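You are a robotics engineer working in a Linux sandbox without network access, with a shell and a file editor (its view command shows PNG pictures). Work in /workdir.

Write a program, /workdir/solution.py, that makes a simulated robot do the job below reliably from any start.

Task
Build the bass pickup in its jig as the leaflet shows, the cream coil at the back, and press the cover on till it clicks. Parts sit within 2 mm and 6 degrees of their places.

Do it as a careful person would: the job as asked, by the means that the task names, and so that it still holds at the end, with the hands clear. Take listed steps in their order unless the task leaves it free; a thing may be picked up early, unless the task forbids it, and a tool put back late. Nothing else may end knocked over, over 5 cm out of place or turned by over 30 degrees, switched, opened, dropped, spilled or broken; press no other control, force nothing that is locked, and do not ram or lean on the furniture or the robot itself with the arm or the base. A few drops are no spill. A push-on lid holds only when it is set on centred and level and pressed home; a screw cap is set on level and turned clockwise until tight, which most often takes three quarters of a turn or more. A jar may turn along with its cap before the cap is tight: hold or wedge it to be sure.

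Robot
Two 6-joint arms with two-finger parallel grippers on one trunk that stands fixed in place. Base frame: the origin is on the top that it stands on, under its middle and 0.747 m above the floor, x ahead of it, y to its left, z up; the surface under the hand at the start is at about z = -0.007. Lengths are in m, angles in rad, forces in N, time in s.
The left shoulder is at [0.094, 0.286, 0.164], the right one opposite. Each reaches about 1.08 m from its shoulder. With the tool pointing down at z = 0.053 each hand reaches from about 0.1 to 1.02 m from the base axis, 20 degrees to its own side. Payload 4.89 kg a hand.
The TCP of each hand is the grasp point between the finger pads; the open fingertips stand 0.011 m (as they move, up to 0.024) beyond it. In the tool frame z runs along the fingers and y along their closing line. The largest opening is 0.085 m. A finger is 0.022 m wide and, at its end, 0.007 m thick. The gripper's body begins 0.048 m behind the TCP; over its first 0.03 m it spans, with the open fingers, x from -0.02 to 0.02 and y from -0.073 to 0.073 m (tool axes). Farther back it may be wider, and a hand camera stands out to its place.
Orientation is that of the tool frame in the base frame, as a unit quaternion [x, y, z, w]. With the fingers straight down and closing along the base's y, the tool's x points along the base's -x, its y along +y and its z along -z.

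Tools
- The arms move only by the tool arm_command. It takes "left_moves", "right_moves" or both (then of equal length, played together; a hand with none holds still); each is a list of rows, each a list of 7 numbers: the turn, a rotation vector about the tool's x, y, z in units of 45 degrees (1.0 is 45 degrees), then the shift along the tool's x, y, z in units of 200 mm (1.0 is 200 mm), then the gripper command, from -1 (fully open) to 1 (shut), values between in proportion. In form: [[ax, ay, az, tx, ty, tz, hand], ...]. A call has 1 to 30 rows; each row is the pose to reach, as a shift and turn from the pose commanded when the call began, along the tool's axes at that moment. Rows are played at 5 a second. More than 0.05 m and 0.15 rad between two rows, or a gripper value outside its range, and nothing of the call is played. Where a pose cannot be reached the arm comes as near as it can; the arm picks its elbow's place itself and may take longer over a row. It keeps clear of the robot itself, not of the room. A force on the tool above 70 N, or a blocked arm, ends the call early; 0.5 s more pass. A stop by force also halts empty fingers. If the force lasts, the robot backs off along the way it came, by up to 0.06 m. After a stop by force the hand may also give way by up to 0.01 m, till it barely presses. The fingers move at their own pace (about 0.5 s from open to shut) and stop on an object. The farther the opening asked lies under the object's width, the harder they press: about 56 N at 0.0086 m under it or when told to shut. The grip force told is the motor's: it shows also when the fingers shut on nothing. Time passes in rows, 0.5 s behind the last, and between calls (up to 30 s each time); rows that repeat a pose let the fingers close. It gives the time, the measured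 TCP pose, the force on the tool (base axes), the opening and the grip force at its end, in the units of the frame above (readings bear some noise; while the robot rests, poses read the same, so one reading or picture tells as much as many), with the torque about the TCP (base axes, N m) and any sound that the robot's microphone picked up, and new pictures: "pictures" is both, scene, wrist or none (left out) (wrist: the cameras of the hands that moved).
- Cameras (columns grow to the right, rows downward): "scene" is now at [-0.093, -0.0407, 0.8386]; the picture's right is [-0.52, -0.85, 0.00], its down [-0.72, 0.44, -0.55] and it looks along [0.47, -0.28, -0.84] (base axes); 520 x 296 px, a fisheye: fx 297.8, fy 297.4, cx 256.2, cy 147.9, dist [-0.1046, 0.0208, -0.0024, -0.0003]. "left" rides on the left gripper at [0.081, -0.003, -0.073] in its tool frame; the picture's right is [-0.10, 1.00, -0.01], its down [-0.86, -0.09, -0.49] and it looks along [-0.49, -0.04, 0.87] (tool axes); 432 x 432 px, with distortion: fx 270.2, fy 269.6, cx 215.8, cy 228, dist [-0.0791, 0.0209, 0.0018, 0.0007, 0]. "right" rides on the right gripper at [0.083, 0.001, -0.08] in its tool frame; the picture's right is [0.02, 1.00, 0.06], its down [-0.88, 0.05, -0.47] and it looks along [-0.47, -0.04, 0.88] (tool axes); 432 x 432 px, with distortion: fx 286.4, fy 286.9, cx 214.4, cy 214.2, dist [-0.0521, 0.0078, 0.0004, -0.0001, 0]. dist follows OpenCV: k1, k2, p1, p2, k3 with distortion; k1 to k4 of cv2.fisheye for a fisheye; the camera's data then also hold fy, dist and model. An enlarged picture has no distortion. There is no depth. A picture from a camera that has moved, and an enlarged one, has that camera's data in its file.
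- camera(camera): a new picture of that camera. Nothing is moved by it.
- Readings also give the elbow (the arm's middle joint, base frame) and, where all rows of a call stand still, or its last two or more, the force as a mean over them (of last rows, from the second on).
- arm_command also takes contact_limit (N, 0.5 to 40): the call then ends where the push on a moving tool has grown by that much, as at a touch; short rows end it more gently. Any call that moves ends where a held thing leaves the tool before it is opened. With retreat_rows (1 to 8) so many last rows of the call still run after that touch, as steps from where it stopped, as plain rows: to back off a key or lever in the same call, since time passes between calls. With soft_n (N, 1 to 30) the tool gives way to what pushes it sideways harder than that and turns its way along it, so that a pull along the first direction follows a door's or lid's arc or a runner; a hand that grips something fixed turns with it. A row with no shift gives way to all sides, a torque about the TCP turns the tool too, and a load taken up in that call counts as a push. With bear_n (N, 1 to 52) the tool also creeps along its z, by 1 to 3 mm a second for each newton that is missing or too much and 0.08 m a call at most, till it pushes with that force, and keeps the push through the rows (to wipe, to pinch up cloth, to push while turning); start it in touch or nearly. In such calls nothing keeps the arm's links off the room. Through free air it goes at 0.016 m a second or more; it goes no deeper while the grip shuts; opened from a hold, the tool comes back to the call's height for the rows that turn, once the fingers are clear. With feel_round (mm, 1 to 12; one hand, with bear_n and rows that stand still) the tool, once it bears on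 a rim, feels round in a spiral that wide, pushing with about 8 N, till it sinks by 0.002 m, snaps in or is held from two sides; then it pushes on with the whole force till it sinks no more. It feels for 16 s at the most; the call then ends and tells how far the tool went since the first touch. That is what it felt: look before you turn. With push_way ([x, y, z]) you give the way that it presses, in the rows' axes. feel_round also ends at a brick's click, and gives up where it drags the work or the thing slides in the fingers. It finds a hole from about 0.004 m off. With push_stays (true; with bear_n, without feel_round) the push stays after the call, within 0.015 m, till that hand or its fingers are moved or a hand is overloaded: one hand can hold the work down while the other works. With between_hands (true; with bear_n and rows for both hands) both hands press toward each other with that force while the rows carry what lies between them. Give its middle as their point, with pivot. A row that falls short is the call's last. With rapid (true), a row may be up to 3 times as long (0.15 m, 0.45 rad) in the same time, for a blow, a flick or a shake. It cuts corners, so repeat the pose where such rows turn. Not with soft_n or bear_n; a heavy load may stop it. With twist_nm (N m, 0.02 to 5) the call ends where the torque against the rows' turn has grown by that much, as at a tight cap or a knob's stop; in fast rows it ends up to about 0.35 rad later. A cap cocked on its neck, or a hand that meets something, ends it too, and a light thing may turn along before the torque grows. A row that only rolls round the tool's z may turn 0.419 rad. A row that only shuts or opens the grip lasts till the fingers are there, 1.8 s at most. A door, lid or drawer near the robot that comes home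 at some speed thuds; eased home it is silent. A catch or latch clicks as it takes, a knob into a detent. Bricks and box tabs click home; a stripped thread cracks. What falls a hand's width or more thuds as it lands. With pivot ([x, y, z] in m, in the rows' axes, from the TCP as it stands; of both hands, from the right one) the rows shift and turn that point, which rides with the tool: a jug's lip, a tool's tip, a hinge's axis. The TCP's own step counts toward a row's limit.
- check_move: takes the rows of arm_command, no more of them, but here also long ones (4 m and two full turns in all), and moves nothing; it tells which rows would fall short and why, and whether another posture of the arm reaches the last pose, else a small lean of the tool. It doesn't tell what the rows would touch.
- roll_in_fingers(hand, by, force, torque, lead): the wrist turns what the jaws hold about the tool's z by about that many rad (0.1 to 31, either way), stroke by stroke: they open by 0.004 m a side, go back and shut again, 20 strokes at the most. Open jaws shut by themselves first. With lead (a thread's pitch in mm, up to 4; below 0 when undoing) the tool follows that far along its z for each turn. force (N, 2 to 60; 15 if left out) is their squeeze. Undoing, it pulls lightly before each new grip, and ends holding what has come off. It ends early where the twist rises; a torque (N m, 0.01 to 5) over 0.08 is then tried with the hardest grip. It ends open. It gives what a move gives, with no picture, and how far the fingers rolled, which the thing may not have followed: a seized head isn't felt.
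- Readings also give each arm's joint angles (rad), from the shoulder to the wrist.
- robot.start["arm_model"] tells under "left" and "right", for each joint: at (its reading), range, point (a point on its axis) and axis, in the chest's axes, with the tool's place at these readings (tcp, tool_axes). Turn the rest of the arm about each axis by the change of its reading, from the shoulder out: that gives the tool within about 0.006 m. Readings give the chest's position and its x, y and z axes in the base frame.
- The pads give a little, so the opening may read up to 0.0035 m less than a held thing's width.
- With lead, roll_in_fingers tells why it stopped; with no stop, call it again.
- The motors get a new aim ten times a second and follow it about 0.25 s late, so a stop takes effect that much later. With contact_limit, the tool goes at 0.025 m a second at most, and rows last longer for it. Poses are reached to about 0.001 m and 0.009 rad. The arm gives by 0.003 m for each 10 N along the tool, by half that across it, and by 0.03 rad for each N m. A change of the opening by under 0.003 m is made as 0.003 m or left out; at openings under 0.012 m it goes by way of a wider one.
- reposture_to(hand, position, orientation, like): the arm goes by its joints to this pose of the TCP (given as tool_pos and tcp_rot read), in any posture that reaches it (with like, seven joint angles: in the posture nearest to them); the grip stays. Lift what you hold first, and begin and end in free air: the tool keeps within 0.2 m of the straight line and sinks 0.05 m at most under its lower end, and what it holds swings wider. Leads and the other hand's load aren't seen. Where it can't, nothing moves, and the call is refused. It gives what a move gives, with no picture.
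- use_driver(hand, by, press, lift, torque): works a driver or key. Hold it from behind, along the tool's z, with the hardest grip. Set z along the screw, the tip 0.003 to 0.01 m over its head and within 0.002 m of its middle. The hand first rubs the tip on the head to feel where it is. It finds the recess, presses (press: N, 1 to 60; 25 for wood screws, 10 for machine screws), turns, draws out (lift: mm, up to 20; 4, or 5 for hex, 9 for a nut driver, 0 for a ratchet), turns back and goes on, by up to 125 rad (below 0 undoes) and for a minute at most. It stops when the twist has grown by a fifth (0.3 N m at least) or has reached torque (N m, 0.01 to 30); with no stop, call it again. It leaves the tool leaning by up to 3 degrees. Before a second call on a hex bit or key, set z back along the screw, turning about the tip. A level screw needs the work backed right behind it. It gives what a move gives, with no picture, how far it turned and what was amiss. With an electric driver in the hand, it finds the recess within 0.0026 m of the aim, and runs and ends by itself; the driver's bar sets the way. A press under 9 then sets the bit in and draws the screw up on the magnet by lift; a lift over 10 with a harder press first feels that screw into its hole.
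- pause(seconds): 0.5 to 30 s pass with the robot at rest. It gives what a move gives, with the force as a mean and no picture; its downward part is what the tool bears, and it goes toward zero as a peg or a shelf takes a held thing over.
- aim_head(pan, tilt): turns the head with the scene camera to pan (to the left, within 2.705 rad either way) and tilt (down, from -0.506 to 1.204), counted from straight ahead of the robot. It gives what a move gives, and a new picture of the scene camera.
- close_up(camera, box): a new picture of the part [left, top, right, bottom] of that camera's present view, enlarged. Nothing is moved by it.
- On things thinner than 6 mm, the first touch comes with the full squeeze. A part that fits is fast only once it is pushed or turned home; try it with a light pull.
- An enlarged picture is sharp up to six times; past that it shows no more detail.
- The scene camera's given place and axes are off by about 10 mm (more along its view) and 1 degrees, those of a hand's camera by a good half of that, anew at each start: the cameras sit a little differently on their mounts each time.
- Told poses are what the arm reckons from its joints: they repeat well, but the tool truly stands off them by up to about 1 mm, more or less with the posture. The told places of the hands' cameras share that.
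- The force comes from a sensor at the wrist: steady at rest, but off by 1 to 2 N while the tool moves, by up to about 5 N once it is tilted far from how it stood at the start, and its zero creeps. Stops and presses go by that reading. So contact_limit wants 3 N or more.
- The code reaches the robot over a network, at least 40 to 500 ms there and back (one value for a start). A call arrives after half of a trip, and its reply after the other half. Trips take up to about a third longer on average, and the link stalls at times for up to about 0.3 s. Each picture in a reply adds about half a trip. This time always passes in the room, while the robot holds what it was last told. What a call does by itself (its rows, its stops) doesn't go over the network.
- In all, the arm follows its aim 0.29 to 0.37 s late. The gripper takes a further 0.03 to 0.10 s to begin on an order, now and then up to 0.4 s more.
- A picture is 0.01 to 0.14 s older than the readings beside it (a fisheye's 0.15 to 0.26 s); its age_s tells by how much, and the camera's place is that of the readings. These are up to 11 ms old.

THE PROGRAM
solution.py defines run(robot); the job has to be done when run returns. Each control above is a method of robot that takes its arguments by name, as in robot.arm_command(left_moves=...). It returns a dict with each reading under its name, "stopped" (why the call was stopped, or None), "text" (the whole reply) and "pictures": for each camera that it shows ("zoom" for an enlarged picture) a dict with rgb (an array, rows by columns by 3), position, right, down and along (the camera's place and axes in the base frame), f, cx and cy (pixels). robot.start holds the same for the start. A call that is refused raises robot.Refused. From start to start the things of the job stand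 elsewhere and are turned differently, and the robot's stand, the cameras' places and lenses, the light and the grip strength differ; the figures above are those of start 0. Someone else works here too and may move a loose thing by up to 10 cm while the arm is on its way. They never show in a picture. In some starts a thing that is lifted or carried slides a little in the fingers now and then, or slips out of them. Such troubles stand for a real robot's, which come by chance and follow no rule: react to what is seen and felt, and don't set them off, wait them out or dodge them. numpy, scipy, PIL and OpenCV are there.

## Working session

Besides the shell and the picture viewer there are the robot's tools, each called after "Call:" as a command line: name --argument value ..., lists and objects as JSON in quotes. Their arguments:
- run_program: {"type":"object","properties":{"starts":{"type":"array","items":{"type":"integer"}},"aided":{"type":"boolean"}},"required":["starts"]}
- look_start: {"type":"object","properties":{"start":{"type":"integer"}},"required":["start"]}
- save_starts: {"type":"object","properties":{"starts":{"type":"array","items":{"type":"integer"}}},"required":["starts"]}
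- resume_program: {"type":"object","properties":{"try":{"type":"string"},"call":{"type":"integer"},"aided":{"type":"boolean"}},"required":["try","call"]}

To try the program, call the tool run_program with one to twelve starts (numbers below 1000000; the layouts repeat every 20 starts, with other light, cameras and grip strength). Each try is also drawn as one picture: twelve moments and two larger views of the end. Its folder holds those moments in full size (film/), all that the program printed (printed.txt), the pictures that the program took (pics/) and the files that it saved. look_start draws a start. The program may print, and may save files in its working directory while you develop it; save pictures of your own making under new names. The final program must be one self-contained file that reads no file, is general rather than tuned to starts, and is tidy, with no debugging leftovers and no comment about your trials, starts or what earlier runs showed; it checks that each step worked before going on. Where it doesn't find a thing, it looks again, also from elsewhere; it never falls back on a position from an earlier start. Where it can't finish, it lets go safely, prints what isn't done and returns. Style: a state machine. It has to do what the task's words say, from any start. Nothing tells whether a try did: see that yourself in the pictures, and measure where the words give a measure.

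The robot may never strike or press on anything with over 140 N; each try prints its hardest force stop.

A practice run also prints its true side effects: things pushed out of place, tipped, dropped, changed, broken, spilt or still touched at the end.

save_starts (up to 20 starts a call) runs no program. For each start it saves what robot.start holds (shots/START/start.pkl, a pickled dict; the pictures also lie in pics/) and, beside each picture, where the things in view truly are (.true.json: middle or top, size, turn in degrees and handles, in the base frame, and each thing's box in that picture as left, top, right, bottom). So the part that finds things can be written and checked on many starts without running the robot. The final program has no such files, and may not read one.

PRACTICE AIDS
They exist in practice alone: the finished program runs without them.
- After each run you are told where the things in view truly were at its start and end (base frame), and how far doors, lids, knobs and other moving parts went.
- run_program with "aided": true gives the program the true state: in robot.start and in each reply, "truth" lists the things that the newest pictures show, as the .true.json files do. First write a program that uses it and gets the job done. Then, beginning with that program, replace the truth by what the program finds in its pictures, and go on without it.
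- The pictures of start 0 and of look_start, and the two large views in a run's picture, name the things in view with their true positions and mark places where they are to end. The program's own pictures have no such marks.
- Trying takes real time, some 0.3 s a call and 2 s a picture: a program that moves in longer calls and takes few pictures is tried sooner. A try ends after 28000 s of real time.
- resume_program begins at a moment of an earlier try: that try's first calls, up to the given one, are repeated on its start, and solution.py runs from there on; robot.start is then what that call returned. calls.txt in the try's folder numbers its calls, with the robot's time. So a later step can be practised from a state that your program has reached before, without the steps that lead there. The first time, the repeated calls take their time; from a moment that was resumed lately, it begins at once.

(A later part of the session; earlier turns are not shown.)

View /workdir/pics/m.png

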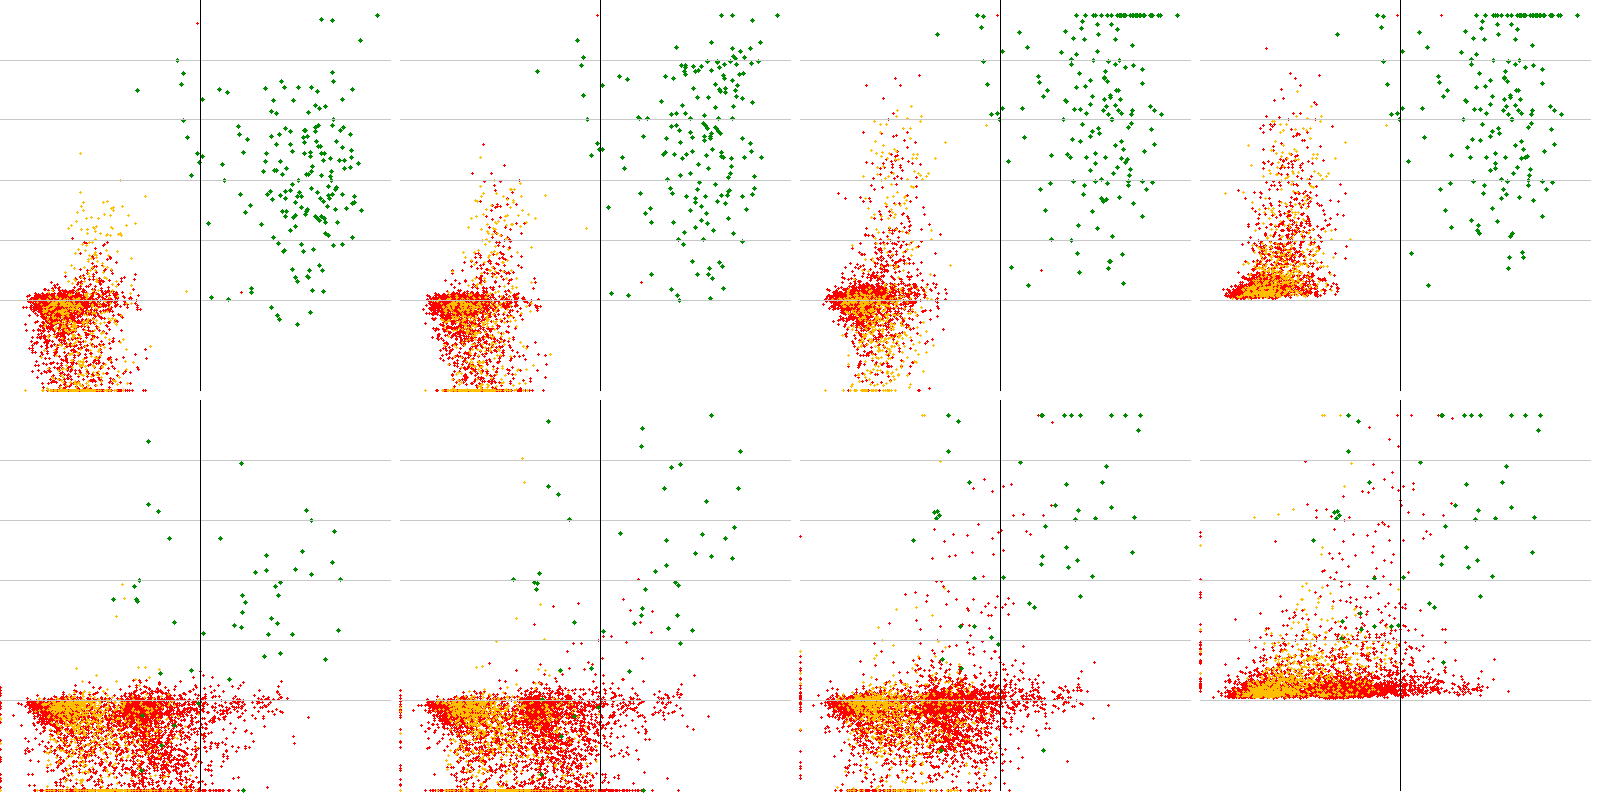

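```bash
cd /workdir && ls dev dev/src runs | head -120 && wc -l dev/src/* && cat dev/src/a_geo.py dev/src/b_vision.py
```

```text
dev:
J.pkl
ba.py
ba2.py
build.py
common.py
crops.py
ed.py
ev.sh
g1.pkl
g1.py
g2.py
g3.py
geo.py
lg.sh
lib0.py
mos.py
ov.py
pb0.py
pb1.py
pb2.py
pb3.py
pb4.py
pc.pkl
pf.npy
pg.pkl
polemarks.pkl
pr.pkl
pt.pkl
src
t1.py
t2.py
t3.py
v1.py
v2.py
x1.py
x2.py
x3.py

dev/src:
a_geo.py
b_vision.py
c_arm.py
d_bench.py
e_job.py

runs:
002_start0
003_start0
004_start0
005_start0
006_start0
007_start0
007_start1
007_start2
007_start20
007_start21
007_start3
007_start4
007_start5
007_start6
007_start7
007_start8
007_start9
008_start0
009_start1
009_start2
009_start3
010_start0
011_start0
011_start1
011_start2
011_start3
012_start1
012_start3
012_start4
012_start5
013_start1
013_start4
013_start5
013_start6
013_start7
013_start8
013_start9
014_start22
014_start26
014_start28
014_start4
  225 dev/src/a_geo.py
  197 dev/src/b_vision.py
  176 dev/src/c_arm.py
  186 dev/src/d_bench.py
  649 dev/src/e_job.py
 1433 total
"""Builds the bass pickup in its jig: magnet, cream coil, black coil, eight poles, cover.

The head camera tells roughly where things lie. The hand cameras, calibrated on the jig, measure
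each part by fitting its edges: before the grasp, in the fingers and in its seat.
Lengths are in mm and angles in rad. A pose is a 4 x 4 matrix, in the base frame unless told.
"""
from collections import Counter
from dataclasses import dataclass
from itertools import product

import cv2
import numpy as np
from numpy.linalg import inv, norm
from scipy import fft, ndimage
from scipy.optimize import least_squares
from scipy.spatial.transform import Rotation

PI = np.pi
SIGNS = (-1, 1)


# ---------------------------------------------------------------- poses

def shift(x=0.0, y=0.0, z=0.0):
    pose = np.eye(4)
    pose[:3, 3] = x, y, z
    return pose


def turn(x=0.0, y=0.0, z=0.0):
    pose = np.eye(4)
    pose[:3, :3] = cv2.Rodrigues(np.array([x, y, z], float))[0]
    return pose


def pose_of(place, rotation):
    pose = shift(*place)
    pose[:3, :3] = rotation[:3, :3]
    return pose


def step_pose(step):
    """The pose of six numbers: a shift and a rotation vector."""
    return pose_of(step[:3], turn(*step[3:]))


def pose_step(pose):
    return np.r_[pose[:3, 3], Rotation.from_matrix(pose[:3, :3]).as_rotvec()]


def apply(pose, points):
    return np.asarray(points) @ pose[:3, :3].T + pose[:3, 3]


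def place(pose):
    return pose[:3, 3]


def apart(first, second):
    """The distance between two poses, seen from above."""
    return norm(first[:2, 3] - second[:2, 3])


def at_height(pose, z):
    return shift(z=z - pose[2, 3]) @ pose


def heading(pose):
    """The turn of a pose about the vertical, told by its y axis."""
    return np.arctan2(-pose[0, 1], pose[1, 1])


def wrap(angle):
    return (angle + PI) % (2 * PI) - PI


DOWN = turn(y=PI)


# ---------------------------------------------------------------- shapes

def segment(start, end, density=2.2):
    """Edge samples along a line, as rows of point and tangent."""
    start, way = np.array(start, float), np.subtract(end, start)
    count = max(2, round(density * np.sqrt(norm(way))))
    shares = (np.arange(count)[:, None] + 1) / (count + 1)
    return np.hstack([start + shares * way, np.tile(way / norm(way), (count, 1))])


def rectangle(x0, x1, y0, y1, z):
    corners = [(x0, y0, z), (x1, y0, z), (x1, y1, z), (x0, y1, z)]
    return np.vstack([segment(corners[i - 1], corners[i]) for i in range(4)])


def circle(x, z, radius, count):
    angles = (np.arange(count) + 0.5) * 2 * PI / count
    cos, sin, zero = np.cos(angles), np.sin(angles), np.zeros(count)
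    return np.c_[x + radius * cos, radius * sin, z + zero, -sin, cos, zero]


def cuboid(x, y, z):
    """The twelve edges of a block with these half sizes."""
    uprights = [segment((a * x, b * y, -z), (a * x, b * y, z)) for a, b in product(SIGNS, SIGNS)]
    return [rectangle(-x, x, -y, y, z), rectangle(-x, x, -y, y, -z), *uprights]


def blocks_of(*spans):
    """Blocks as low and high corners, from spans (x0, x1, y0, y1, z0, z1)."""
    return np.sort(np.array(spans, float).reshape(-1, 3, 2), axis=2).transpose(0, 2, 1)


def hidden(points, eye, blocks):
    """Which points have one of the blocks between them and the eye."""
    rays = (eye - points)[:, None] + 1e-9
    low = (blocks[:, 0] + 0.05 - points[:, None]) / rays
    high = (blocks[:, 1] - 0.05 - points[:, None]) / rays
    enter, leave = np.minimum(low, high).max(axis=2), np.maximum(low, high).min(axis=2)
    return ((enter < leave) & (leave > 0)).any(axis=1)


def block_distance(points, blocks):
    """Each point's distance from the nearest block, negative inside one."""
    beyond = np.maximum(blocks[:, 0] - points[:, None], points[:, None] - blocks[:, 1])
    return (norm(np.maximum(beyond, 0), axis=2) + np.minimum(beyond.max(axis=2), 0)).min(axis=1)


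class Shape:
    """A rigid thing's edges, the blocks that fill it, and spots that show its colour."""

    def __init__(self, scale, edges, blocks, spots, bevel=0.0):
        self.edges = np.vstack(edges) * [scale, scale, scale, 1, 1, 1]
        self.blocks = blocks * scale
        self.spots = np.array(spots, float) * scale
        self.half = self.blocks[0, 1] + bevel    # rounded edges make it look smaller than it is

    def outline(self, eye):
        """The edges that show from a point of the shape's own frame."""
        return self.edges[~hidden(self.edges[:, :3], eye, self.blocks)]

    def rise(self, pose):
        """How far it reaches above and below its middle in this pose."""
        return np.abs(pose[2, :3]) @ self.half

    def plan(self, rest):
        """The uppermost edges of the shape as it rests, and their height over its middle."""
        edges = self.outline(rest[2, :3] * 1e4)
        points, tangents = apply(rest, edges[:, :3]), apply(rest, edges[:, 3:])
        level = np.abs(tangents[:, 2]) < 0.9
        keep = level & (points[:, 2] > points[level, 2].max() - self.relief)
        return points[keep], tangents[keep], np.median(points[keep, 2])

    relief = 5.0


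class Pole(Shape):
    """A steel rod along its z axis, chamfered at both ends."""

    def __init__(self, scale):
        rings = [circle(0, end * z, radius, 24) for end in SIGNS for z, radius in ((12, 3.53), (10.9, 4.5))]
        spots = [(x, y, z) for x, y, z in product((-1.5, 0, 1.5), (-1.5, 0, 1.5), (-12, 12))]
        super().__init__(scale, rings, blocks_of((-4.5, 4.5, -4.5, 4.5, -12, 12)), spots)

    def outline(self, eye):
        radius, end = self.half[0], self.half[2] - 1
        points, off_axis = self.edges[:, :3], norm(eye[:2])
        near_end = np.sign(points[:, 2]) * (eye[2] - points[:, 2]) > 0
        near_side = points[:, :2] @ eye[:2] > radius ** 2
        past_chamfer = (np.abs(points[:, 2]) < end + 0.5) | (off_axis > 1.5 * abs(eye[2]))
        edges = [self.edges[near_end | (near_side & past_chamfer)][::1 + (off_axis > abs(eye[2]))]]
        if off_axis > 0.15 * abs(eye[2]):
            for side in SIGNS:
                angle = np.arctan2(eye[1], eye[0]) + side * np.arccos(radius / max(off_axis, radius))
                x, y = radius * np.cos(angle), radius * np.sin(angle)
                edges.append(segment((x, y, -end), (x, y, end), 5.5 * off_axis / norm(eye)))
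        return np.vstack(edges)


def magnet_shape(scale):
    x, y, z = 35.67, 5.46, 3.42
    spots = [(u, *spot) for u in range(-30, 31, 10) for spot in ((0, z), (0, -z), (y, 0), (-y, 0))]
    return Shape(scale, cuboid(x, y, z), blocks_of((-x, x, -y, y, -z, z)), spots, bevel=0.2)


def coil_shape(scale):
    x, y, z = 40.62, 10.55, 6.5
    edges, spots = cuboid(x, y, z), []
    for face in SIGNS:
        edges.append(rectangle(-x, x, -y, y, face * (z - 1.5)))
        edges += [circle(u, face * z, 4.77, 16) for u in POLE_PLACES]
        edges += [circle(end * 36.5, face * z, 1.66, 6) for end in SIGNS]
        for u, side in product(range(-36, 37, 18), SIGNS):
            spots += [(u, side * 6, face * z), (u, side * y, face * (z - 0.75))]
    return Shape(scale, edges, blocks_of((-x, x, -y, y, -z, z)), spots)


def cover_shape(scale):
    x, y, z = 44.33, 25.1, 11.8
    slots = [rectangle(-32.6, 32.6, side * 5.6, side * 17.0, z) for side in SIGNS]
    spots = [(u, *spot) for u in range(-30, 31, 15) for spot in ((0, z), (21, z), (-21, z), (y, 0), (-y, 0))]
    return Shape(scale, cuboid(x, y, z) + slots, blocks_of((-x, x, -y, y, -z, z)), spots)


def jig_shape(scale):
    """The jig with the base plate in it. Origin: the plate's top; y points to the back."""
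    edges = [rectangle(-x, x, -y, y, z) for x, y, z in
             ((49.5, 27.8, 1), (57.3, 35.6, 1), (57.3, 35.6, -3.3), (65.9, 44.1, -3.3), (65.9, 44.1, BOARD_TOP))]
    spans = [(-65.9, 65.9, -44.1, 44.1, BOARD_TOP, -3.3)]
    for a in SIGNS:
        spans += [(a * 49.5, a * 57.3, -35.6, 35.6, -4, 1), (-57.3, 57.3, a * 27.8, a * 35.6, -4, 1),
                  (a * 36.6, a * 41.1, -7, 7, 0, SADDLE_TOP)]
        for z in (0, SADDLE_TOP):
            edges += [segment((a * x, -y, z), (a * x, y, z)) for x, y in ((36.6, 6.4), (41.1, 21.66))]
        for b in SIGNS:
            spans.append((a * 33, a * 41.1, b * 6.4, b * 21.66, 0, SADDLE_TOP))
            corners = [(a * x, b * y) for x, y in ((36.6, 6.4), (33, 6.4), (33, 21.66), (41.1, 21.66))]
            for i, z in product(range(3), (0, SADDLE_TOP)):
                edges.append(segment((*corners[i], z), (*corners[i + 1], z)))
    shape = Shape(scale, edges, blocks_of(*spans), [(45.5, y, 1) for y in (12, 15, 18)])
    shape.relief = 12.0
    return shape


POLE_PLACES = (-27, -9, 9, 27)
SADDLE_TOP = 7.07
BOARD_TOP = -13.9


# ---------------------------------------------------------------- pictures and edge fitting

def camera_pose(picture):
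    axes = np.array([picture["right"], picture["down"], picture["along"]]).T
    return pose_of(np.array(picture["position"]) * 1000, Rotation.from_matrix(axes).as_matrix())


def zoom_box(picture, point, field):
    """The square of a camera's plain picture that shows so many mm round a point of the camera's frame."""
    lens = np.array([[picture["f"], 0, picture["cx"]], [0, picture.get("fy", picture["f"]), picture["cy"]], [0, 0, 1]])
    project = cv2.fisheye.projectPoints if picture.get("model") == "fisheye" else cv2.projectPoints
    distortion = np.array(picture.get("dist", np.zeros(4)), float)
    middle = project(point.reshape(1, 1, 3), np.zeros(3), np.zeros(3), lens, distortion)[0].ravel()
    size = np.array(picture["rgb"].shape[1::-1])
    half = int(min(picture["f"] * field / 2 / norm(point), size.min() / 2))
    middle = np.clip(middle, half, size - half).astype(int)
    return [int(value) for value in (*(middle - half), *(middle + half))]


def sample(image, pixels):
    pixels = pixels.astype(np.float32)
    return cv2.remap(image, pixels[..., 0], pixels[..., 1], cv2.INTER_LINEAR, borderMode=cv2.BORDER_REPLICATE)


def edge_field(image, valid=None):
    """Per pixel the cosine and sine of twice the gradient's angle, faded out where there is only grain."""
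    gx, gy = cv2.Sobel(image, -1, 1, 0), cv2.Sobel(image, -1, 0, 1)
    xx, yy, xy = (np.einsum("ijk,ijk->ij", a, b) for a, b in ((gx, gx), (gy, gy), (gx, gy)))
    energy = xx + yy
    grain = 4 * np.median(energy if valid is None else energy[valid]) + 1e-4
    return np.dstack([xx - yy, 2 * xy]) / (energy + grain)[..., None]


def doubled(normals):
    return np.stack([normals[..., 0] ** 2 - normals[..., 1] ** 2, 2 * normals[..., 0] * normals[..., 1]], axis=-1)


class View:
    """An enlarged picture with its camera, and the things (pose, blocks) known to stand in its way."""

    def __init__(self, picture, correction, screens=()):
        self.told = camera_pose(picture)
        self.camera = self.told @ correction
        self.focal, self.middle = picture["f"], np.array([picture["cx"], picture["cy"]])
        self.image = cv2.GaussianBlur(np.log(picture["rgb"].astype(np.float32) + 25), (0, 0), 0.8)
        self.field = edge_field(self.image)
        self.brightness = np.median(self.image[::4, ::4].mean(axis=2))
        self.screens = list(screens)

    def project(self, points):
        local = apply(inv(self.camera), points)
        return local[..., :2] / np.maximum(local[..., 2:], 1) * self.focal + self.middle

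    def frames(self, pixels):
        return ((pixels > 3) & (pixels < np.array(self.image.shape[1::-1]) - 4)).all(axis=-1)

    def shows(self, points):
        shown = self.frames(self.project(points))
        for pose, blocks in self.screens:
            shown &= ~hidden(apply(inv(pose), points), place(inv(pose) @ self.camera), blocks)
        return shown

    def pixels_per_mm(self, pose):
        return self.focal / max((inv(self.camera) @ pose)[2, 3], 1)

    def outline(self, shape, pose):
        edges = shape.outline(place(inv(pose) @ self.camera))
        return edges[self.shows(apply(pose, edges[:, :3]))]

    def trace(self, edges, poses):
        """The pixels and normals of edge samples, for one pose or a stack of them."""
        axes, origins = np.swapaxes(poses[..., :3, :3], -1, -2), poses[..., None, :3, 3]
        pixels = self.project(edges[:, :3] @ axes + origins)
        along = self.project((edges[:, :3] + 0.1 * edges[:, 3:]) @ axes + origins) - pixels
        return pixels, along[..., ::-1] * [-1, 1] / (norm(along, axis=-1, keepdims=True) + 1e-9)

    def nearest_edges(self, pixels, normals, reach):
        """How far along each normal the likeliest edge lies, and how clear it is (0 to 1)."""
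        steps = np.arange(-np.ceil(reach) - 1, np.ceil(reach) + 1.1, 0.5)
        lines = pixels[:, None] + steps[:, None] * normals[:, None]
        sideways = (normals[:, ::-1] * [1, -1])[:, None]
        profile = sum(sample(self.image, lines + k * sideways) for k in (-1.5, 0, 1.5))
        slope = norm(profile[:, 2:] - profile[:, :-2], axis=2)
        before, here, after = slope[:, :-2], slope[:, 1:-1], slope[:, 2:]
        merit = ((here > before) & (here >= after)) * here * np.exp(-(steps[2:-2] / reach) ** 2)
        best = np.arange(len(pixels)), merit.argmax(axis=1)
        bend = np.minimum(before[best] - 2 * here[best] + after[best], -1e-9)
        offsets = steps[2:-2][best[1]] + np.clip(0.25 * (before[best] - after[best]) / bend, -0.5, 0.5)
        found = sample(self.field, (pixels + offsets[:, None] * normals)[None])[0]
        return offsets, np.maximum((found * doubled(normals)).sum(axis=1), 0) * (merit[best] > 0)

    def tone(self, shape, pose):
        """A thing's colour as the logarithm of red, green and blue; None if it doesn't show."""
        spots = apply(pose, shape.spots[~hidden(shape.spots, place(inv(pose) @ self.camera), shape.blocks)])
        spots = spots[self.shows(spots)]
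        return np.median(sample(self.image, self.project(spots)[None])[0], axis=0) if len(spots) else None


def central_view(views, pose):
    return min(views, key=lambda view: np.abs(view.project(place(pose)) - len(view.image) / 2).max())


def shine(view, pole, pose):
    """By how much a pole's upper face outshines its rim all round, as it does for the head camera."""
    rings = np.array([apply(pose, circle(0, pole.half[2], radius, 16)[:, :3]) for radius in (0.5, 2.2, 4.2, 5.5)])
    tones = sample(view.image, view.project(rings)).mean(axis=2)
    return np.sort(tones[:2].min(axis=0) - tones[2:].min(axis=0))[2]


def outlines(views, shape, pose):
    """The views that show a fair share of a thing, each with the edges that it shows."""
    pairs = [(view, view.outline(shape, pose)) for view in views]
    return [(view, edges) for view, edges in pairs if len(edges) >= max(20, 0.08 * len(shape.edges))]


def agreement(views, shape, pose):
    """The share of a thing's edges that the pictures bear out (0 to 1)."""
    marks = []
    for view, edges in outlines(views, shape, pose):
        slack = max(0.8, 0.25 * view.pixels_per_mm(pose))
        offsets, clearness = view.nearest_edges(*view.trace(edges, pose), 2 * slack)
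        marks.extend(clearness * np.exp(-0.5 * (offsets / slack) ** 2))
    return float(np.mean(marks)) if marks else 0.0


def refine(views, shape, pose, spread, reaches=(1.5, 1.0, 0.6, 0.4), prior=None):
    """Draws a pose onto the pictures' edges. The spread tells how far it may be from the prior, in its own axes."""
    prior, stiffness = pose if prior is None else prior, np.diag(1 / np.square(spread))
    for reach in reaches:
        slopes, misses, weights, widths = [], [], [], []
        for view, edges in outlines(views, shape, pose):
            pixels, normals = view.trace(edges, pose)
            span = max(2.0, reach * view.pixels_per_mm(pose))
            offsets, clearness = view.nearest_edges(pixels, normals, span)
            nudged = np.array([view.project(apply(pose, edges[:, :3] + 0.01 * axis)) for axis in np.eye(3)])
            gains = ((nudged - pixels) * normals).sum(axis=2).T / 0.01
            slopes.extend(np.hstack([gains, np.cross(edges[:, :3], gains)]))
            misses.extend(offsets)
            weights.extend(clearness)
            widths.extend([span / 4] * len(edges))
        if not slopes:
            break
        slopes, step, drift = np.array(slopes), np.zeros(6), pose_step(inv(prior) @ pose)
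        for _ in range(6):
            weighted = slopes.T * (weights / (1 + ((misses - slopes @ step) / widths) ** 2))
            step = np.linalg.solve(weighted @ slopes + stiffness, weighted @ misses - stiffness @ drift)
        pose = pose @ step_pose(step)
    return pose


def best_fit(views, shape, guesses, spread, tries=6, prior=None):
    """Refines the likeliest of many guessed poses; gives the best pose and its agreement."""
    guesses = np.array(guesses)
    marks = np.zeros(len(guesses))
    for view, edges in outlines(views, shape, guesses[0]):
        pixels, normals = view.trace(edges, guesses)
        field = cv2.GaussianBlur(view.field, (0, 0), max(0.7, 0.5 * view.pixels_per_mm(guesses[0])))
        marks += ((sample(field, pixels) * doubled(normals)).sum(axis=2) * view.frames(pixels)).mean(axis=1)
    corners = np.array(list(product(*shape.blocks[0].T, [1])))
    starts = [guesses[0]]
    for _ in range(tries):
        marks[norm((guesses - starts[-1]) @ corners.T, axis=1).max(axis=1) < 1.5] = -np.inf
        starts.append(guesses[marks.argmax()])
    poses = [refine(views, shape, start, spread, prior=prior) for start in starts]
    return max(((pose, agreement(views, shape, pose)) for pose in poses), key=lambda fit: fit[1])


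def scan(views, shape, rest, middle, reach, cell, yaws, count):
    """Slides a resting shape's plan over a level area; gives the poses where it matches best."""
    points, tangents, lift = shape.plan(rest)
    margin = norm(points[:, :2], axis=1).max() + 2
    size = [fft.next_fast_len(int(2 * (half + margin) / cell)) for half in np.broadcast_to(reach, 2)]
    offsets = (np.moveaxis(np.indices(size), 0, -1) - np.array(size) / 2) * cell
    plane = np.dstack([offsets, np.full(size, lift)]) + middle
    field = np.zeros((*size, 2), np.float32)
    for view in views:
        pixels = view.project(plane)
        valid = view.frames(pixels)
        if valid.any():
            blur = 0.35 * cell * view.pixels_per_mm(shift(*middle))
            field[valid] = edge_field(sample(cv2.GaussianBlur(view.image, (0, 0), blur), pixels), valid)[valid]
    spectrum = fft.fft2(cv2.GaussianBlur(field, (0, 0), 0.7).view(np.complex64)[..., 0])
    best, best_yaw = np.full(size, -1.0), np.zeros(size)
    for yaw in yaws:
        cells = np.round(apply(turn(z=yaw), points)[:, :2] / cell).astype(int)
        along = apply(turn(z=yaw), tangents)
        pattern = np.zeros(size, np.complex64)
        np.add.at(pattern, tuple(cells.T), np.exp(-2j * np.arctan2(along[:, 1], along[:, 0])))
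        marks = fft.ifft2(spectrum * fft.fft2(pattern).conj()).real / len(points)
        best_yaw[marks > best] = yaw
        best = np.maximum(best, marks)
    best[(np.abs(offsets) > reach).any(axis=2)] = -1
    peaks = np.argwhere((best == ndimage.maximum_filter(best, int(6 / cell) | 1)) & (best > 0.15))
    peaks = sorted(map(tuple, peaks), key=lambda peak: -best[peak])[:count]
    return [shift(*middle) @ shift(*offsets[peak]) @ turn(z=best_yaw[peak]) @ rest for peak in peaks]
```

```bash
cd /workdir && cat dev/src/c_arm.py dev/src/d_bench.py
```

```text
# ---------------------------------------------------------------- arms

WRIST_BACK, WRIST_LINK, SHOULDER_OFFSET = 242, 100, 133
MOST_ROLL = 2.85
WIDE_OPEN = 85.0
SCATTER = 0.3    # of where a move ends about its aim
PARK_HEIGHT, PARK_RADIUS, PARK_BEARING = 360, 430, 2.0


def fingertip(opening):
    """How far the fingertips stand beyond the TCP."""
    return np.interp(opening, (0, 9, 20.5, 35, 50.6, 68, 85), (24.15, 24.45, 24.65, 23.6, 21.15, 17.1, 11.1))


def hand_blocks(opening):
    """What of the hand hides things from its camera, in the tool frame."""
    tip, inner = fingertip(opening), opening / 2 - 0.3
    spans = [(-38, 38, -75, 75, -140, -50)]
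    for side in SIGNS:
        spans += [(-12, 12, side * inner, side * (inner + 9), tip - 38, tip + 0.7),
                  (-14, 14, side * (inner + 2), side * (inner + 22), tip - 50, tip - 18),
                  (-20, 20, side * (inner + 5), side * 75, -80, tip - 42)]
    return blocks_of(*spans)


def finger_points(opening):
    tip = fingertip(opening)
    return np.array([(x, side * (opening / 2 + y), tip - back)
                     for back, thickness in ((0, 7), (10, 7), (20, 10), (30, 17), (42, 28))
                     for x, y, side in product(np.linspace(-11, 11, 5), (0, thickness / 2, thickness), SIGNS)])


HAND_BALLS = np.array([(0, -52, -55, 24), (0, 52, -55, 24), (0, 0, -95, 44), (0, 0, -135, 48), (0, 0, -190, 50),
                       (0, 0, -WRIST_BACK, 65), (85, 0, -90, 36)], float)


class Arm:
    """One arm with its gripper and hand camera."""

    def __init__(self, robot, side):
        self.robot, self.side = robot, side
        self.outward = 1 if side == "left" else -1
        self.base = (np.array(robot.start["arm_model"][side]["point"][0]) + robot.start["chest position"]) * 1000
        self.read(robot.start)
        self.aim = self.pose           # the commanded pose, which the rows of a call start from
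        self.doubt = SCATTER ** 2      # the variance of its place
        self.width = WIDE_OPEN
        self.lens = robot.start["pictures"][side]
        self.mount = inv(self.pose) @ camera_pose(self.lens)
        self.correction = np.eye(4)
        self.calibrated = False
        self.jig_height = None

    def read(self, reply):
        rotation = Rotation.from_quat(reply[f"{self.side}_tcp_rot"]).as_matrix()
        self.pose = pose_of(np.array(reply[f"{self.side}_tool_pos"]) * 1000, rotation)
        self.opening = reply[f"{self.side}_opening"] * 1000
        self.heard = str(reply.get("heard") or "")

    def pan(self, pose):
        """The bearing of the plane that the arm folds in."""
        x, y, _ = apply(pose, (0, 0, -WRIST_BACK)) - self.base
        return np.arctan2(y, x) + self.outward * np.arcsin(min(SHOULDER_OFFSET / np.hypot(x, y), 1))

    def roll(self, pose):
        """About how far the last joint is turned from the middle of its range."""
        return wrap(heading(pose) - self.pan(pose))

    def may_reach(self, pose):
        """A quick test of the last joint's range and of the nearness to the arm's own base."""
        return abs(self.roll(pose)) < MOST_ROLL and norm((apply(pose, (0, 0, -WRIST_BACK)) - self.base)[:2]) > 220

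    def balls(self, pose):
        """Balls (x, y, z, radius) that enclose the hand's body, its camera and the wrist."""
        pan = self.pan(pose)
        across = np.array([-np.sin(pan), np.cos(pan), 0])
        back = np.cross(across, pose[:3, 2])
        knee = apply(pose, (0, 0, -WRIST_BACK)) + WRIST_LINK * back / norm(back)
        return np.vstack([np.c_[apply(pose, HAND_BALLS[:, :3]), HAND_BALLS[:, 3]],
                          (*knee, 70), (*knee + self.outward * SHOULDER_OFFSET * across, 70)])

    def path(self, goals, stride):
        """Poses on straight lines through the goals, turning the way that the last joint can go."""
        poses = [self.aim]
        for goal in goals:
            start = poses[-1]
            first, last = (self.pan(end) + self.roll(end) for end in (start, goal))
            level = turn(z=-first) @ start
            tilt = pose_step(inv(level) @ turn(z=-last) @ goal)[3:]
            way = place(goal) - place(start)
            count = int(max(norm(way) / stride, (abs(last - first) + norm(tilt)) / 0.14)) + 1
            for share in np.arange(1, count + 1) / count:
                rotation = turn(z=first + share * (last - first)) @ level @ turn(*share * tilt)
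                poses.append(pose_of(place(start) + share * way, rotation))
        return poses[1:]

    def rows(self, poses):
        steps = [pose_step(inv(self.aim) @ pose) for pose in poses]
        grip = float(np.clip(1 - 2 * self.width / WIDE_OPEN, -1, 1))
        return {f"{self.side}_moves": [np.r_[step[3:] / (PI / 4), step[:3] / 200, grip].tolist() for step in steps]}

    def command(self, poses, **options):
        """Plays one call; tells whether it ran to its end."""
        reply = self.robot.arm_command(**self.rows(poses), **options)
        self.read(reply)
        note('  cmd', self.side[0], len(poses), place(self.pose), 'err', pose_step(inv(poses[-1]) @ self.pose) * MR, 'F', reply[self.side + '_force'], 'open', self.opening, reply[self.side + '_gripper_force'], options or '', reply['stopped'] or '', self.heard, 't', reply['time_s'])  # DEV
        self.follow(poses, reply["stopped"])
        return not reply["stopped"]

    def follow(self, poses, stopped):
        """Keeps track of the commanded pose, weighing what was asked against what is measured."""
        goal, way = poses[-1], place(poses[-1]) - place(self.aim)
        if stopped:
            goal = min(poses, key=lambda pose: norm(place(pose) - place(self.pose)))
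            goal = shift(*way * (way @ (place(self.pose) - place(goal))) / (way @ way + 1e-9)) @ goal
        miss, turned = pose_step(inv(goal) @ self.pose), norm(pose_step(inv(self.aim) @ goal)[3:])
        if norm(miss[:3]) > 2.5 or norm(miss[3:]) > 0.025:
            goal, self.doubt = self.pose, SCATTER ** 2
        elif norm(way) > 1:
            self.doubt += (0.002 * norm(way)) ** 2 + 0.001
            gain = self.doubt / (self.doubt + SCATTER ** 2)
            goal = goal @ step_pose(np.r_[gain * miss[:3], 0.1 * (turned > 0.02) * miss[3:]])
            self.doubt *= 1 - gain
        self.aim = goal

    def move(self, *goals, stride=40, **options):
        """Goes through the goals; tells whether nothing stopped it."""
        poses = self.path(goals, stride)
        return all(self.command(poses[i:i + 20], **options) for i in range(0, len(poses), 20))

    def reach(self, *goals, stride=40):
        """Moves through free air; tells whether the tool got to the last goal."""
        self.move(*goals, stride=stride)
        miss = pose_step(inv(goals[-1]) @ self.pose)
        return norm(miss[:3]) < 5 and norm(miss[3:]) < 0.05

    def can_reach(self, *goals):
        poses = self.path(goals, 40)
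        picks = np.unique(np.linspace(0, len(poses) - 1, 30).round().astype(int))
        try:
            return "every row is in reach" in self.robot.check_move(**self.rows([poses[i] for i in picks]))["text"]
        except self.robot.Refused:
            return False

    def grip(self, width):
        self.width = width
        self.command([self.aim] * 3)

    def rise_to(self, z, stride=40):
        return self.pose[2, 3] >= z or self.move(at_height(self.aim, z), stride=stride)

    def swing(self, x, y):
        """Goes round its own base, high over everything, to above a place."""
        self.rise_to(PARK_HEIGHT)
        ends = [place(self.pose)[:2] - self.base[:2], (x, y) - self.base[:2]]
        radii = np.linspace(*(norm(end) for end in ends), 9)
        bearings = np.linspace(*(np.arctan2(end[1], end[0]) for end in ends), 9)
        rolls = np.linspace(self.roll(self.pose), 0, 9)
        goals = []
        for radius, bearing, roll in list(zip(radii, bearings, rolls))[1:]:
            spot = shift(*self.base[:2], PARK_HEIGHT) @ shift(radius * np.cos(bearing), radius * np.sin(bearing))
            goals.append(spot @ turn(z=self.pan(spot @ DOWN) + roll) @ DOWN)
        return self.move(*goals, stride=48)

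    def park(self):
        bearing = self.outward * PARK_BEARING
        return self.swing(*self.base[:2] + PARK_RADIUS * np.array([np.cos(bearing), np.sin(bearing)]))

    def look(self, point, field, screens=()):
        """An enlarged view of so many mm round a point."""
        box = zoom_box(self.lens, apply(inv(self.pose @ self.mount @ self.correction), point), field)
        picture = self.robot.close_up(camera=self.side, box=box)["pictures"]["zoom"]
        View.call = self.robot.calls  # DEV
        return View(picture, self.correction, [(self.pose, hand_blocks(self.opening)), *screens])


# ---------------------------------------------------------------- the kit and the bench

FLAT = np.eye(4)
LYING = turn(y=PI / 2)


SURE = 0.53    # the agreement at which a hand camera's fit is believed


@dataclass(eq=False)
class Kind:
    """A sort of part and how it is handled."""
    name: str
    shape: Shape
    brightness: tuple    # range of its log brightness against the picture's
    redness: tuple       # range of its log red against green
    depth: float         # how far the fingertips reach below its top
    proud: float         # how far its top stands, seated, over what lies under the fingertips
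    entry: float         # how high over its seat it first meets the assembly
    guided: float        # below this height over its seat it can only go home
    squeeze: float = 8   # how far under its width the fingers are told to go
    push: float = 5      # the force at which lowering it ends
    snaps: bool = False

    @property
    def is_pole(self):
        return isinstance(self.shape, Pole)

    @property
    def field(self):
        return 60 if self.is_pole else 125

    def has_colour(self, view, pose):
        tone = view.tone(self.shape, pose)
        return (tone is not None and self.redness[0] < tone[0] - tone[1] < self.redness[1]
                and self.brightness[0] < tone.mean() - view.brightness < self.brightness[1])


@dataclass(eq=False)
class Thing:
    kind: Kind
    pose: np.ndarray
    mark: float
    likely: bool = True

    @property
    def upright(self):
        return self.pose[2, 2] > (0.95 if self.kind.is_pole else 0.8)


@dataclass(eq=False)
class Step:
    """A part to be put into a seat, given in the jig's frame or in that of the step that holds it."""
    name: str
    kind: Kind
    offset: np.ndarray
    holder: object = None
    done: bool = False

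    @property
    def seat(self):
        return self.holder.seat @ self.offset if self.holder else self.offset


def leaflet_steps(scale):
    coil = coil_shape(scale)
    magnet = Kind("magnet", magnet_shape(scale), (-3, 0.15), (-0.3, 0.3), depth=5.5, proud=7, entry=7.1, guided=2,
                  squeeze=13, push=4)
    cream = Kind("cream coil", coil, (0.1, 3), (-0.3, 0.35), depth=7, proud=13, entry=5.8, guided=2)
    black = Kind("black coil", coil, (-3, 0.1), (-0.3, 0.35), depth=3.5, proud=0, entry=13, guided=4.8)
    pole = Kind("pole", Pole(scale), (-0.5, 3), (-0.3, 0.3), depth=9, proud=3.8, entry=20, guided=13, push=8)
    cover = Kind("cover", cover_shape(scale), (-3, 3), (0.35, 3), depth=11, proud=22, entry=20, guided=4,
                 squeeze=6, snaps=True)
    steps = [Step("magnet", magnet, shift(z=magnet.shape.half[2]))]
    coil_height = SADDLE_TOP * scale + coil.half[2]
    coils = [Step(kind.name, kind, shift(0, side * 11.27 * scale, coil_height)) for kind, side in ((cream, 1), (black, -1))]
    poles = [Step(f"pole {number} of the {holder.name}", pole, shift(x * scale, 0, pole.shape.half[2] - coil_height), holder)
             for holder in coils for number, x in enumerate(POLE_PLACES, 1)]
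    return steps + coils + poles + [Step("cover", cover, shift(z=cover.shape.half[2]))]


class Bench:
    """What is known of the kit's board, of the assembly in the jig and of the parts that lie about."""

    def __init__(self, pose, scale):
        self.pose = self.jig = pose
        self.scale = scale
        self.steps = leaflet_steps(scale)
        self.loose = []
        table = BOARD_TOP - 11.7
        self.fixtures = scale * blocks_of(
            (-2000, 2000, -2000, 2000, table - 200, table),
            (-303, 303, -114, 197, table, BOARD_TOP),
            (103.6, 264.6, -57.6, 37.2, table, BOARD_TOP + 7),
            *[(x - 3, x + 3, -80, -52, table, BOARD_TOP + 6.6) for x in (-204.3, -155)])
        self.rack_holes = scale * np.array(list(product(127.2 + 37.9 * np.arange(4), (-38.6, 18.2))))
        leaning = pose @ shift(0, 205 * scale, table * scale) @ turn(x=-0.45)
        self.leaflet = leaning, blocks_of((-300, 300, 0, 200, 0, 305))
        self.refresh()

    def refresh(self):
        """Joins the jig and all that is seated in it into one shape."""
        self.assembly = shape = jig_shape(self.scale)
        for step in self.steps:
            if step.done:
                part = step.kind.shape
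                shape.blocks = np.vstack([shape.blocks, part.blocks + place(step.seat) + [[0.3], [-0.3]]])
                if not step.kind.is_pole:
                    edges = np.hstack([apply(step.seat, part.edges[:, :3]), part.edges[:, 3:]])
                    shape.edges = np.vstack([shape.edges, edges])
        self.solids = np.vstack([self.fixtures, shape.blocks])

    @property
    def screens(self):
        """What may hide a loose part from a camera."""
        return [(self.jig, self.assembly.blocks), (self.pose, self.fixtures[2:3] - [[0, 0, 0], [0, 0, 1]])]

    @property
    def board_top(self):
        return self.pose[2, 3] + BOARD_TOP * self.scale

    def ground(self, points):
        """The height of the highest fixed thing under each point."""
        local = apply(inv(self.pose), points)[:, None, :2]
        under = ((local >= self.solids[:, 0, :2]) & (local <= self.solids[:, 1, :2])).all(axis=2)
        return self.pose[2, 3] + np.where(under, self.solids[:, 1, 2], -np.inf).max(axis=1)

    def settle(self, shape, pose, eye):
        """Slides a pose along the line of sight to where the shape rests on what is under it."""
        sight = (place(pose) - eye) / (pose[2, 3] - eye[2])
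        feet = apply(pose, np.linspace(-0.8, 0.8, 17)[:, None] * shape.half * (shape.half == shape.half.max()))
        bottom = pose[2, 3] - shape.rise(pose)
        levels = np.unique(self.solids[:, 1, 2]) + self.pose[2, 3]
        level = max(level for level in levels if self.ground(feet + sight * (level - bottom)).max() > level - 0.01)
        sunk = apply(inv(self.pose), place(pose) + sight * (self.board_top - bottom))
        if isinstance(shape, Pole) and pose[2, 2] > 0.95 and norm(self.rack_holes - sunk[:2], axis=1).min() < 4:
            level = self.board_top
        return shift(*sight * (level - bottom)) @ pose

    def is_taken(self, pose, things):
        """Whether a place lies within a seated part or within one of these things."""
        owners = [(self.jig @ step.seat, step.kind) for step in self.steps if step.done]
        owners += [(thing.pose, thing.kind) for thing in things]
        return any(block_distance(place(inv(owner) @ pose)[None], kind.shape.blocks)[0] < 2.5 for owner, kind in owners)

    def sightings(self, views, kind, middle, reach, count):
        """Where parts of a kind seem to rest in an area, the likeliest first."""
        shape, found = kind.shape, []
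        for rest in (FLAT, LYING) if kind.is_pole else (FLAT,):
            yaws = np.arange(0, PI, 0.06) if not kind.is_pole else [0] if rest is FLAT else np.arange(0, PI, 0.13)
            cell = 1.2 if not kind.is_pole else 0.7 if rest is FLAT else 1.0
            centre = np.add(middle, (0, 0, shape.rise(rest)))
            tried = 0
            for guess in scan(views, shape, rest, centre, reach, cell, yaws, 10 * count):
                view = central_view(views, guess)
                if tried < count and kind.has_colour(view, guess):
                    tried += 1
                    guess = self.settle(shape, guess, place(view.camera))
                    pose = refine([view], shape, guess, level_spread(guess))
                    found.append(Thing(kind, pose, agreement([view], shape, pose)))
        return sorted(found, key=lambda thing: -thing.mark)

    def clearance(self, arm, pose, opening, ignored=None):
        """How far a hand in this pose stays from everything but one thing."""
        balls = np.vstack([np.pad(apply(pose, finger_points(opening)), ((0, 0), (0, 1))), arm.balls(pose)])
        solids = [(self.pose, self.solids - [[0, 0, 0], [0, 0, 3]]), self.leaflet]
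        solids += [(thing.pose, thing.kind.shape.blocks) for thing in self.loose if thing.likely and thing is not ignored]
        return min((block_distance(apply(inv(frame), balls[:, :3]), blocks) - balls[:, 3]).min() for frame, blocks in solids)

    def free_spots(self, radius):
        """Places on the bare board with nothing within the radius."""
        ring = np.vstack([circle(0, 0, share * radius, 16)[:, :3] for share in (0.3, 0.65, 1)])
        for x, y in product(range(-270, 271, 30), range(-80, 161, 30)):
            spot = self.pose @ shift(x, y, BOARD_TOP * self.scale)
            if np.allclose(self.ground(apply(spot, ring)), self.board_top) and all(
                    block_distance(place(inv(thing.pose) @ spot)[None], thing.kind.shape.blocks)[0] > radius
                    for thing in self.loose):
                yield spot


def level_spread(pose, rise=0.1):
    """A spread that leaves a thing free to slide and to turn about the vertical, but not to tilt."""
    upward = np.abs(pose[2, :3]) > 0.7
    return np.r_[np.where(upward, rise, 3), np.where(upward, 0.1, 0.002)]
```

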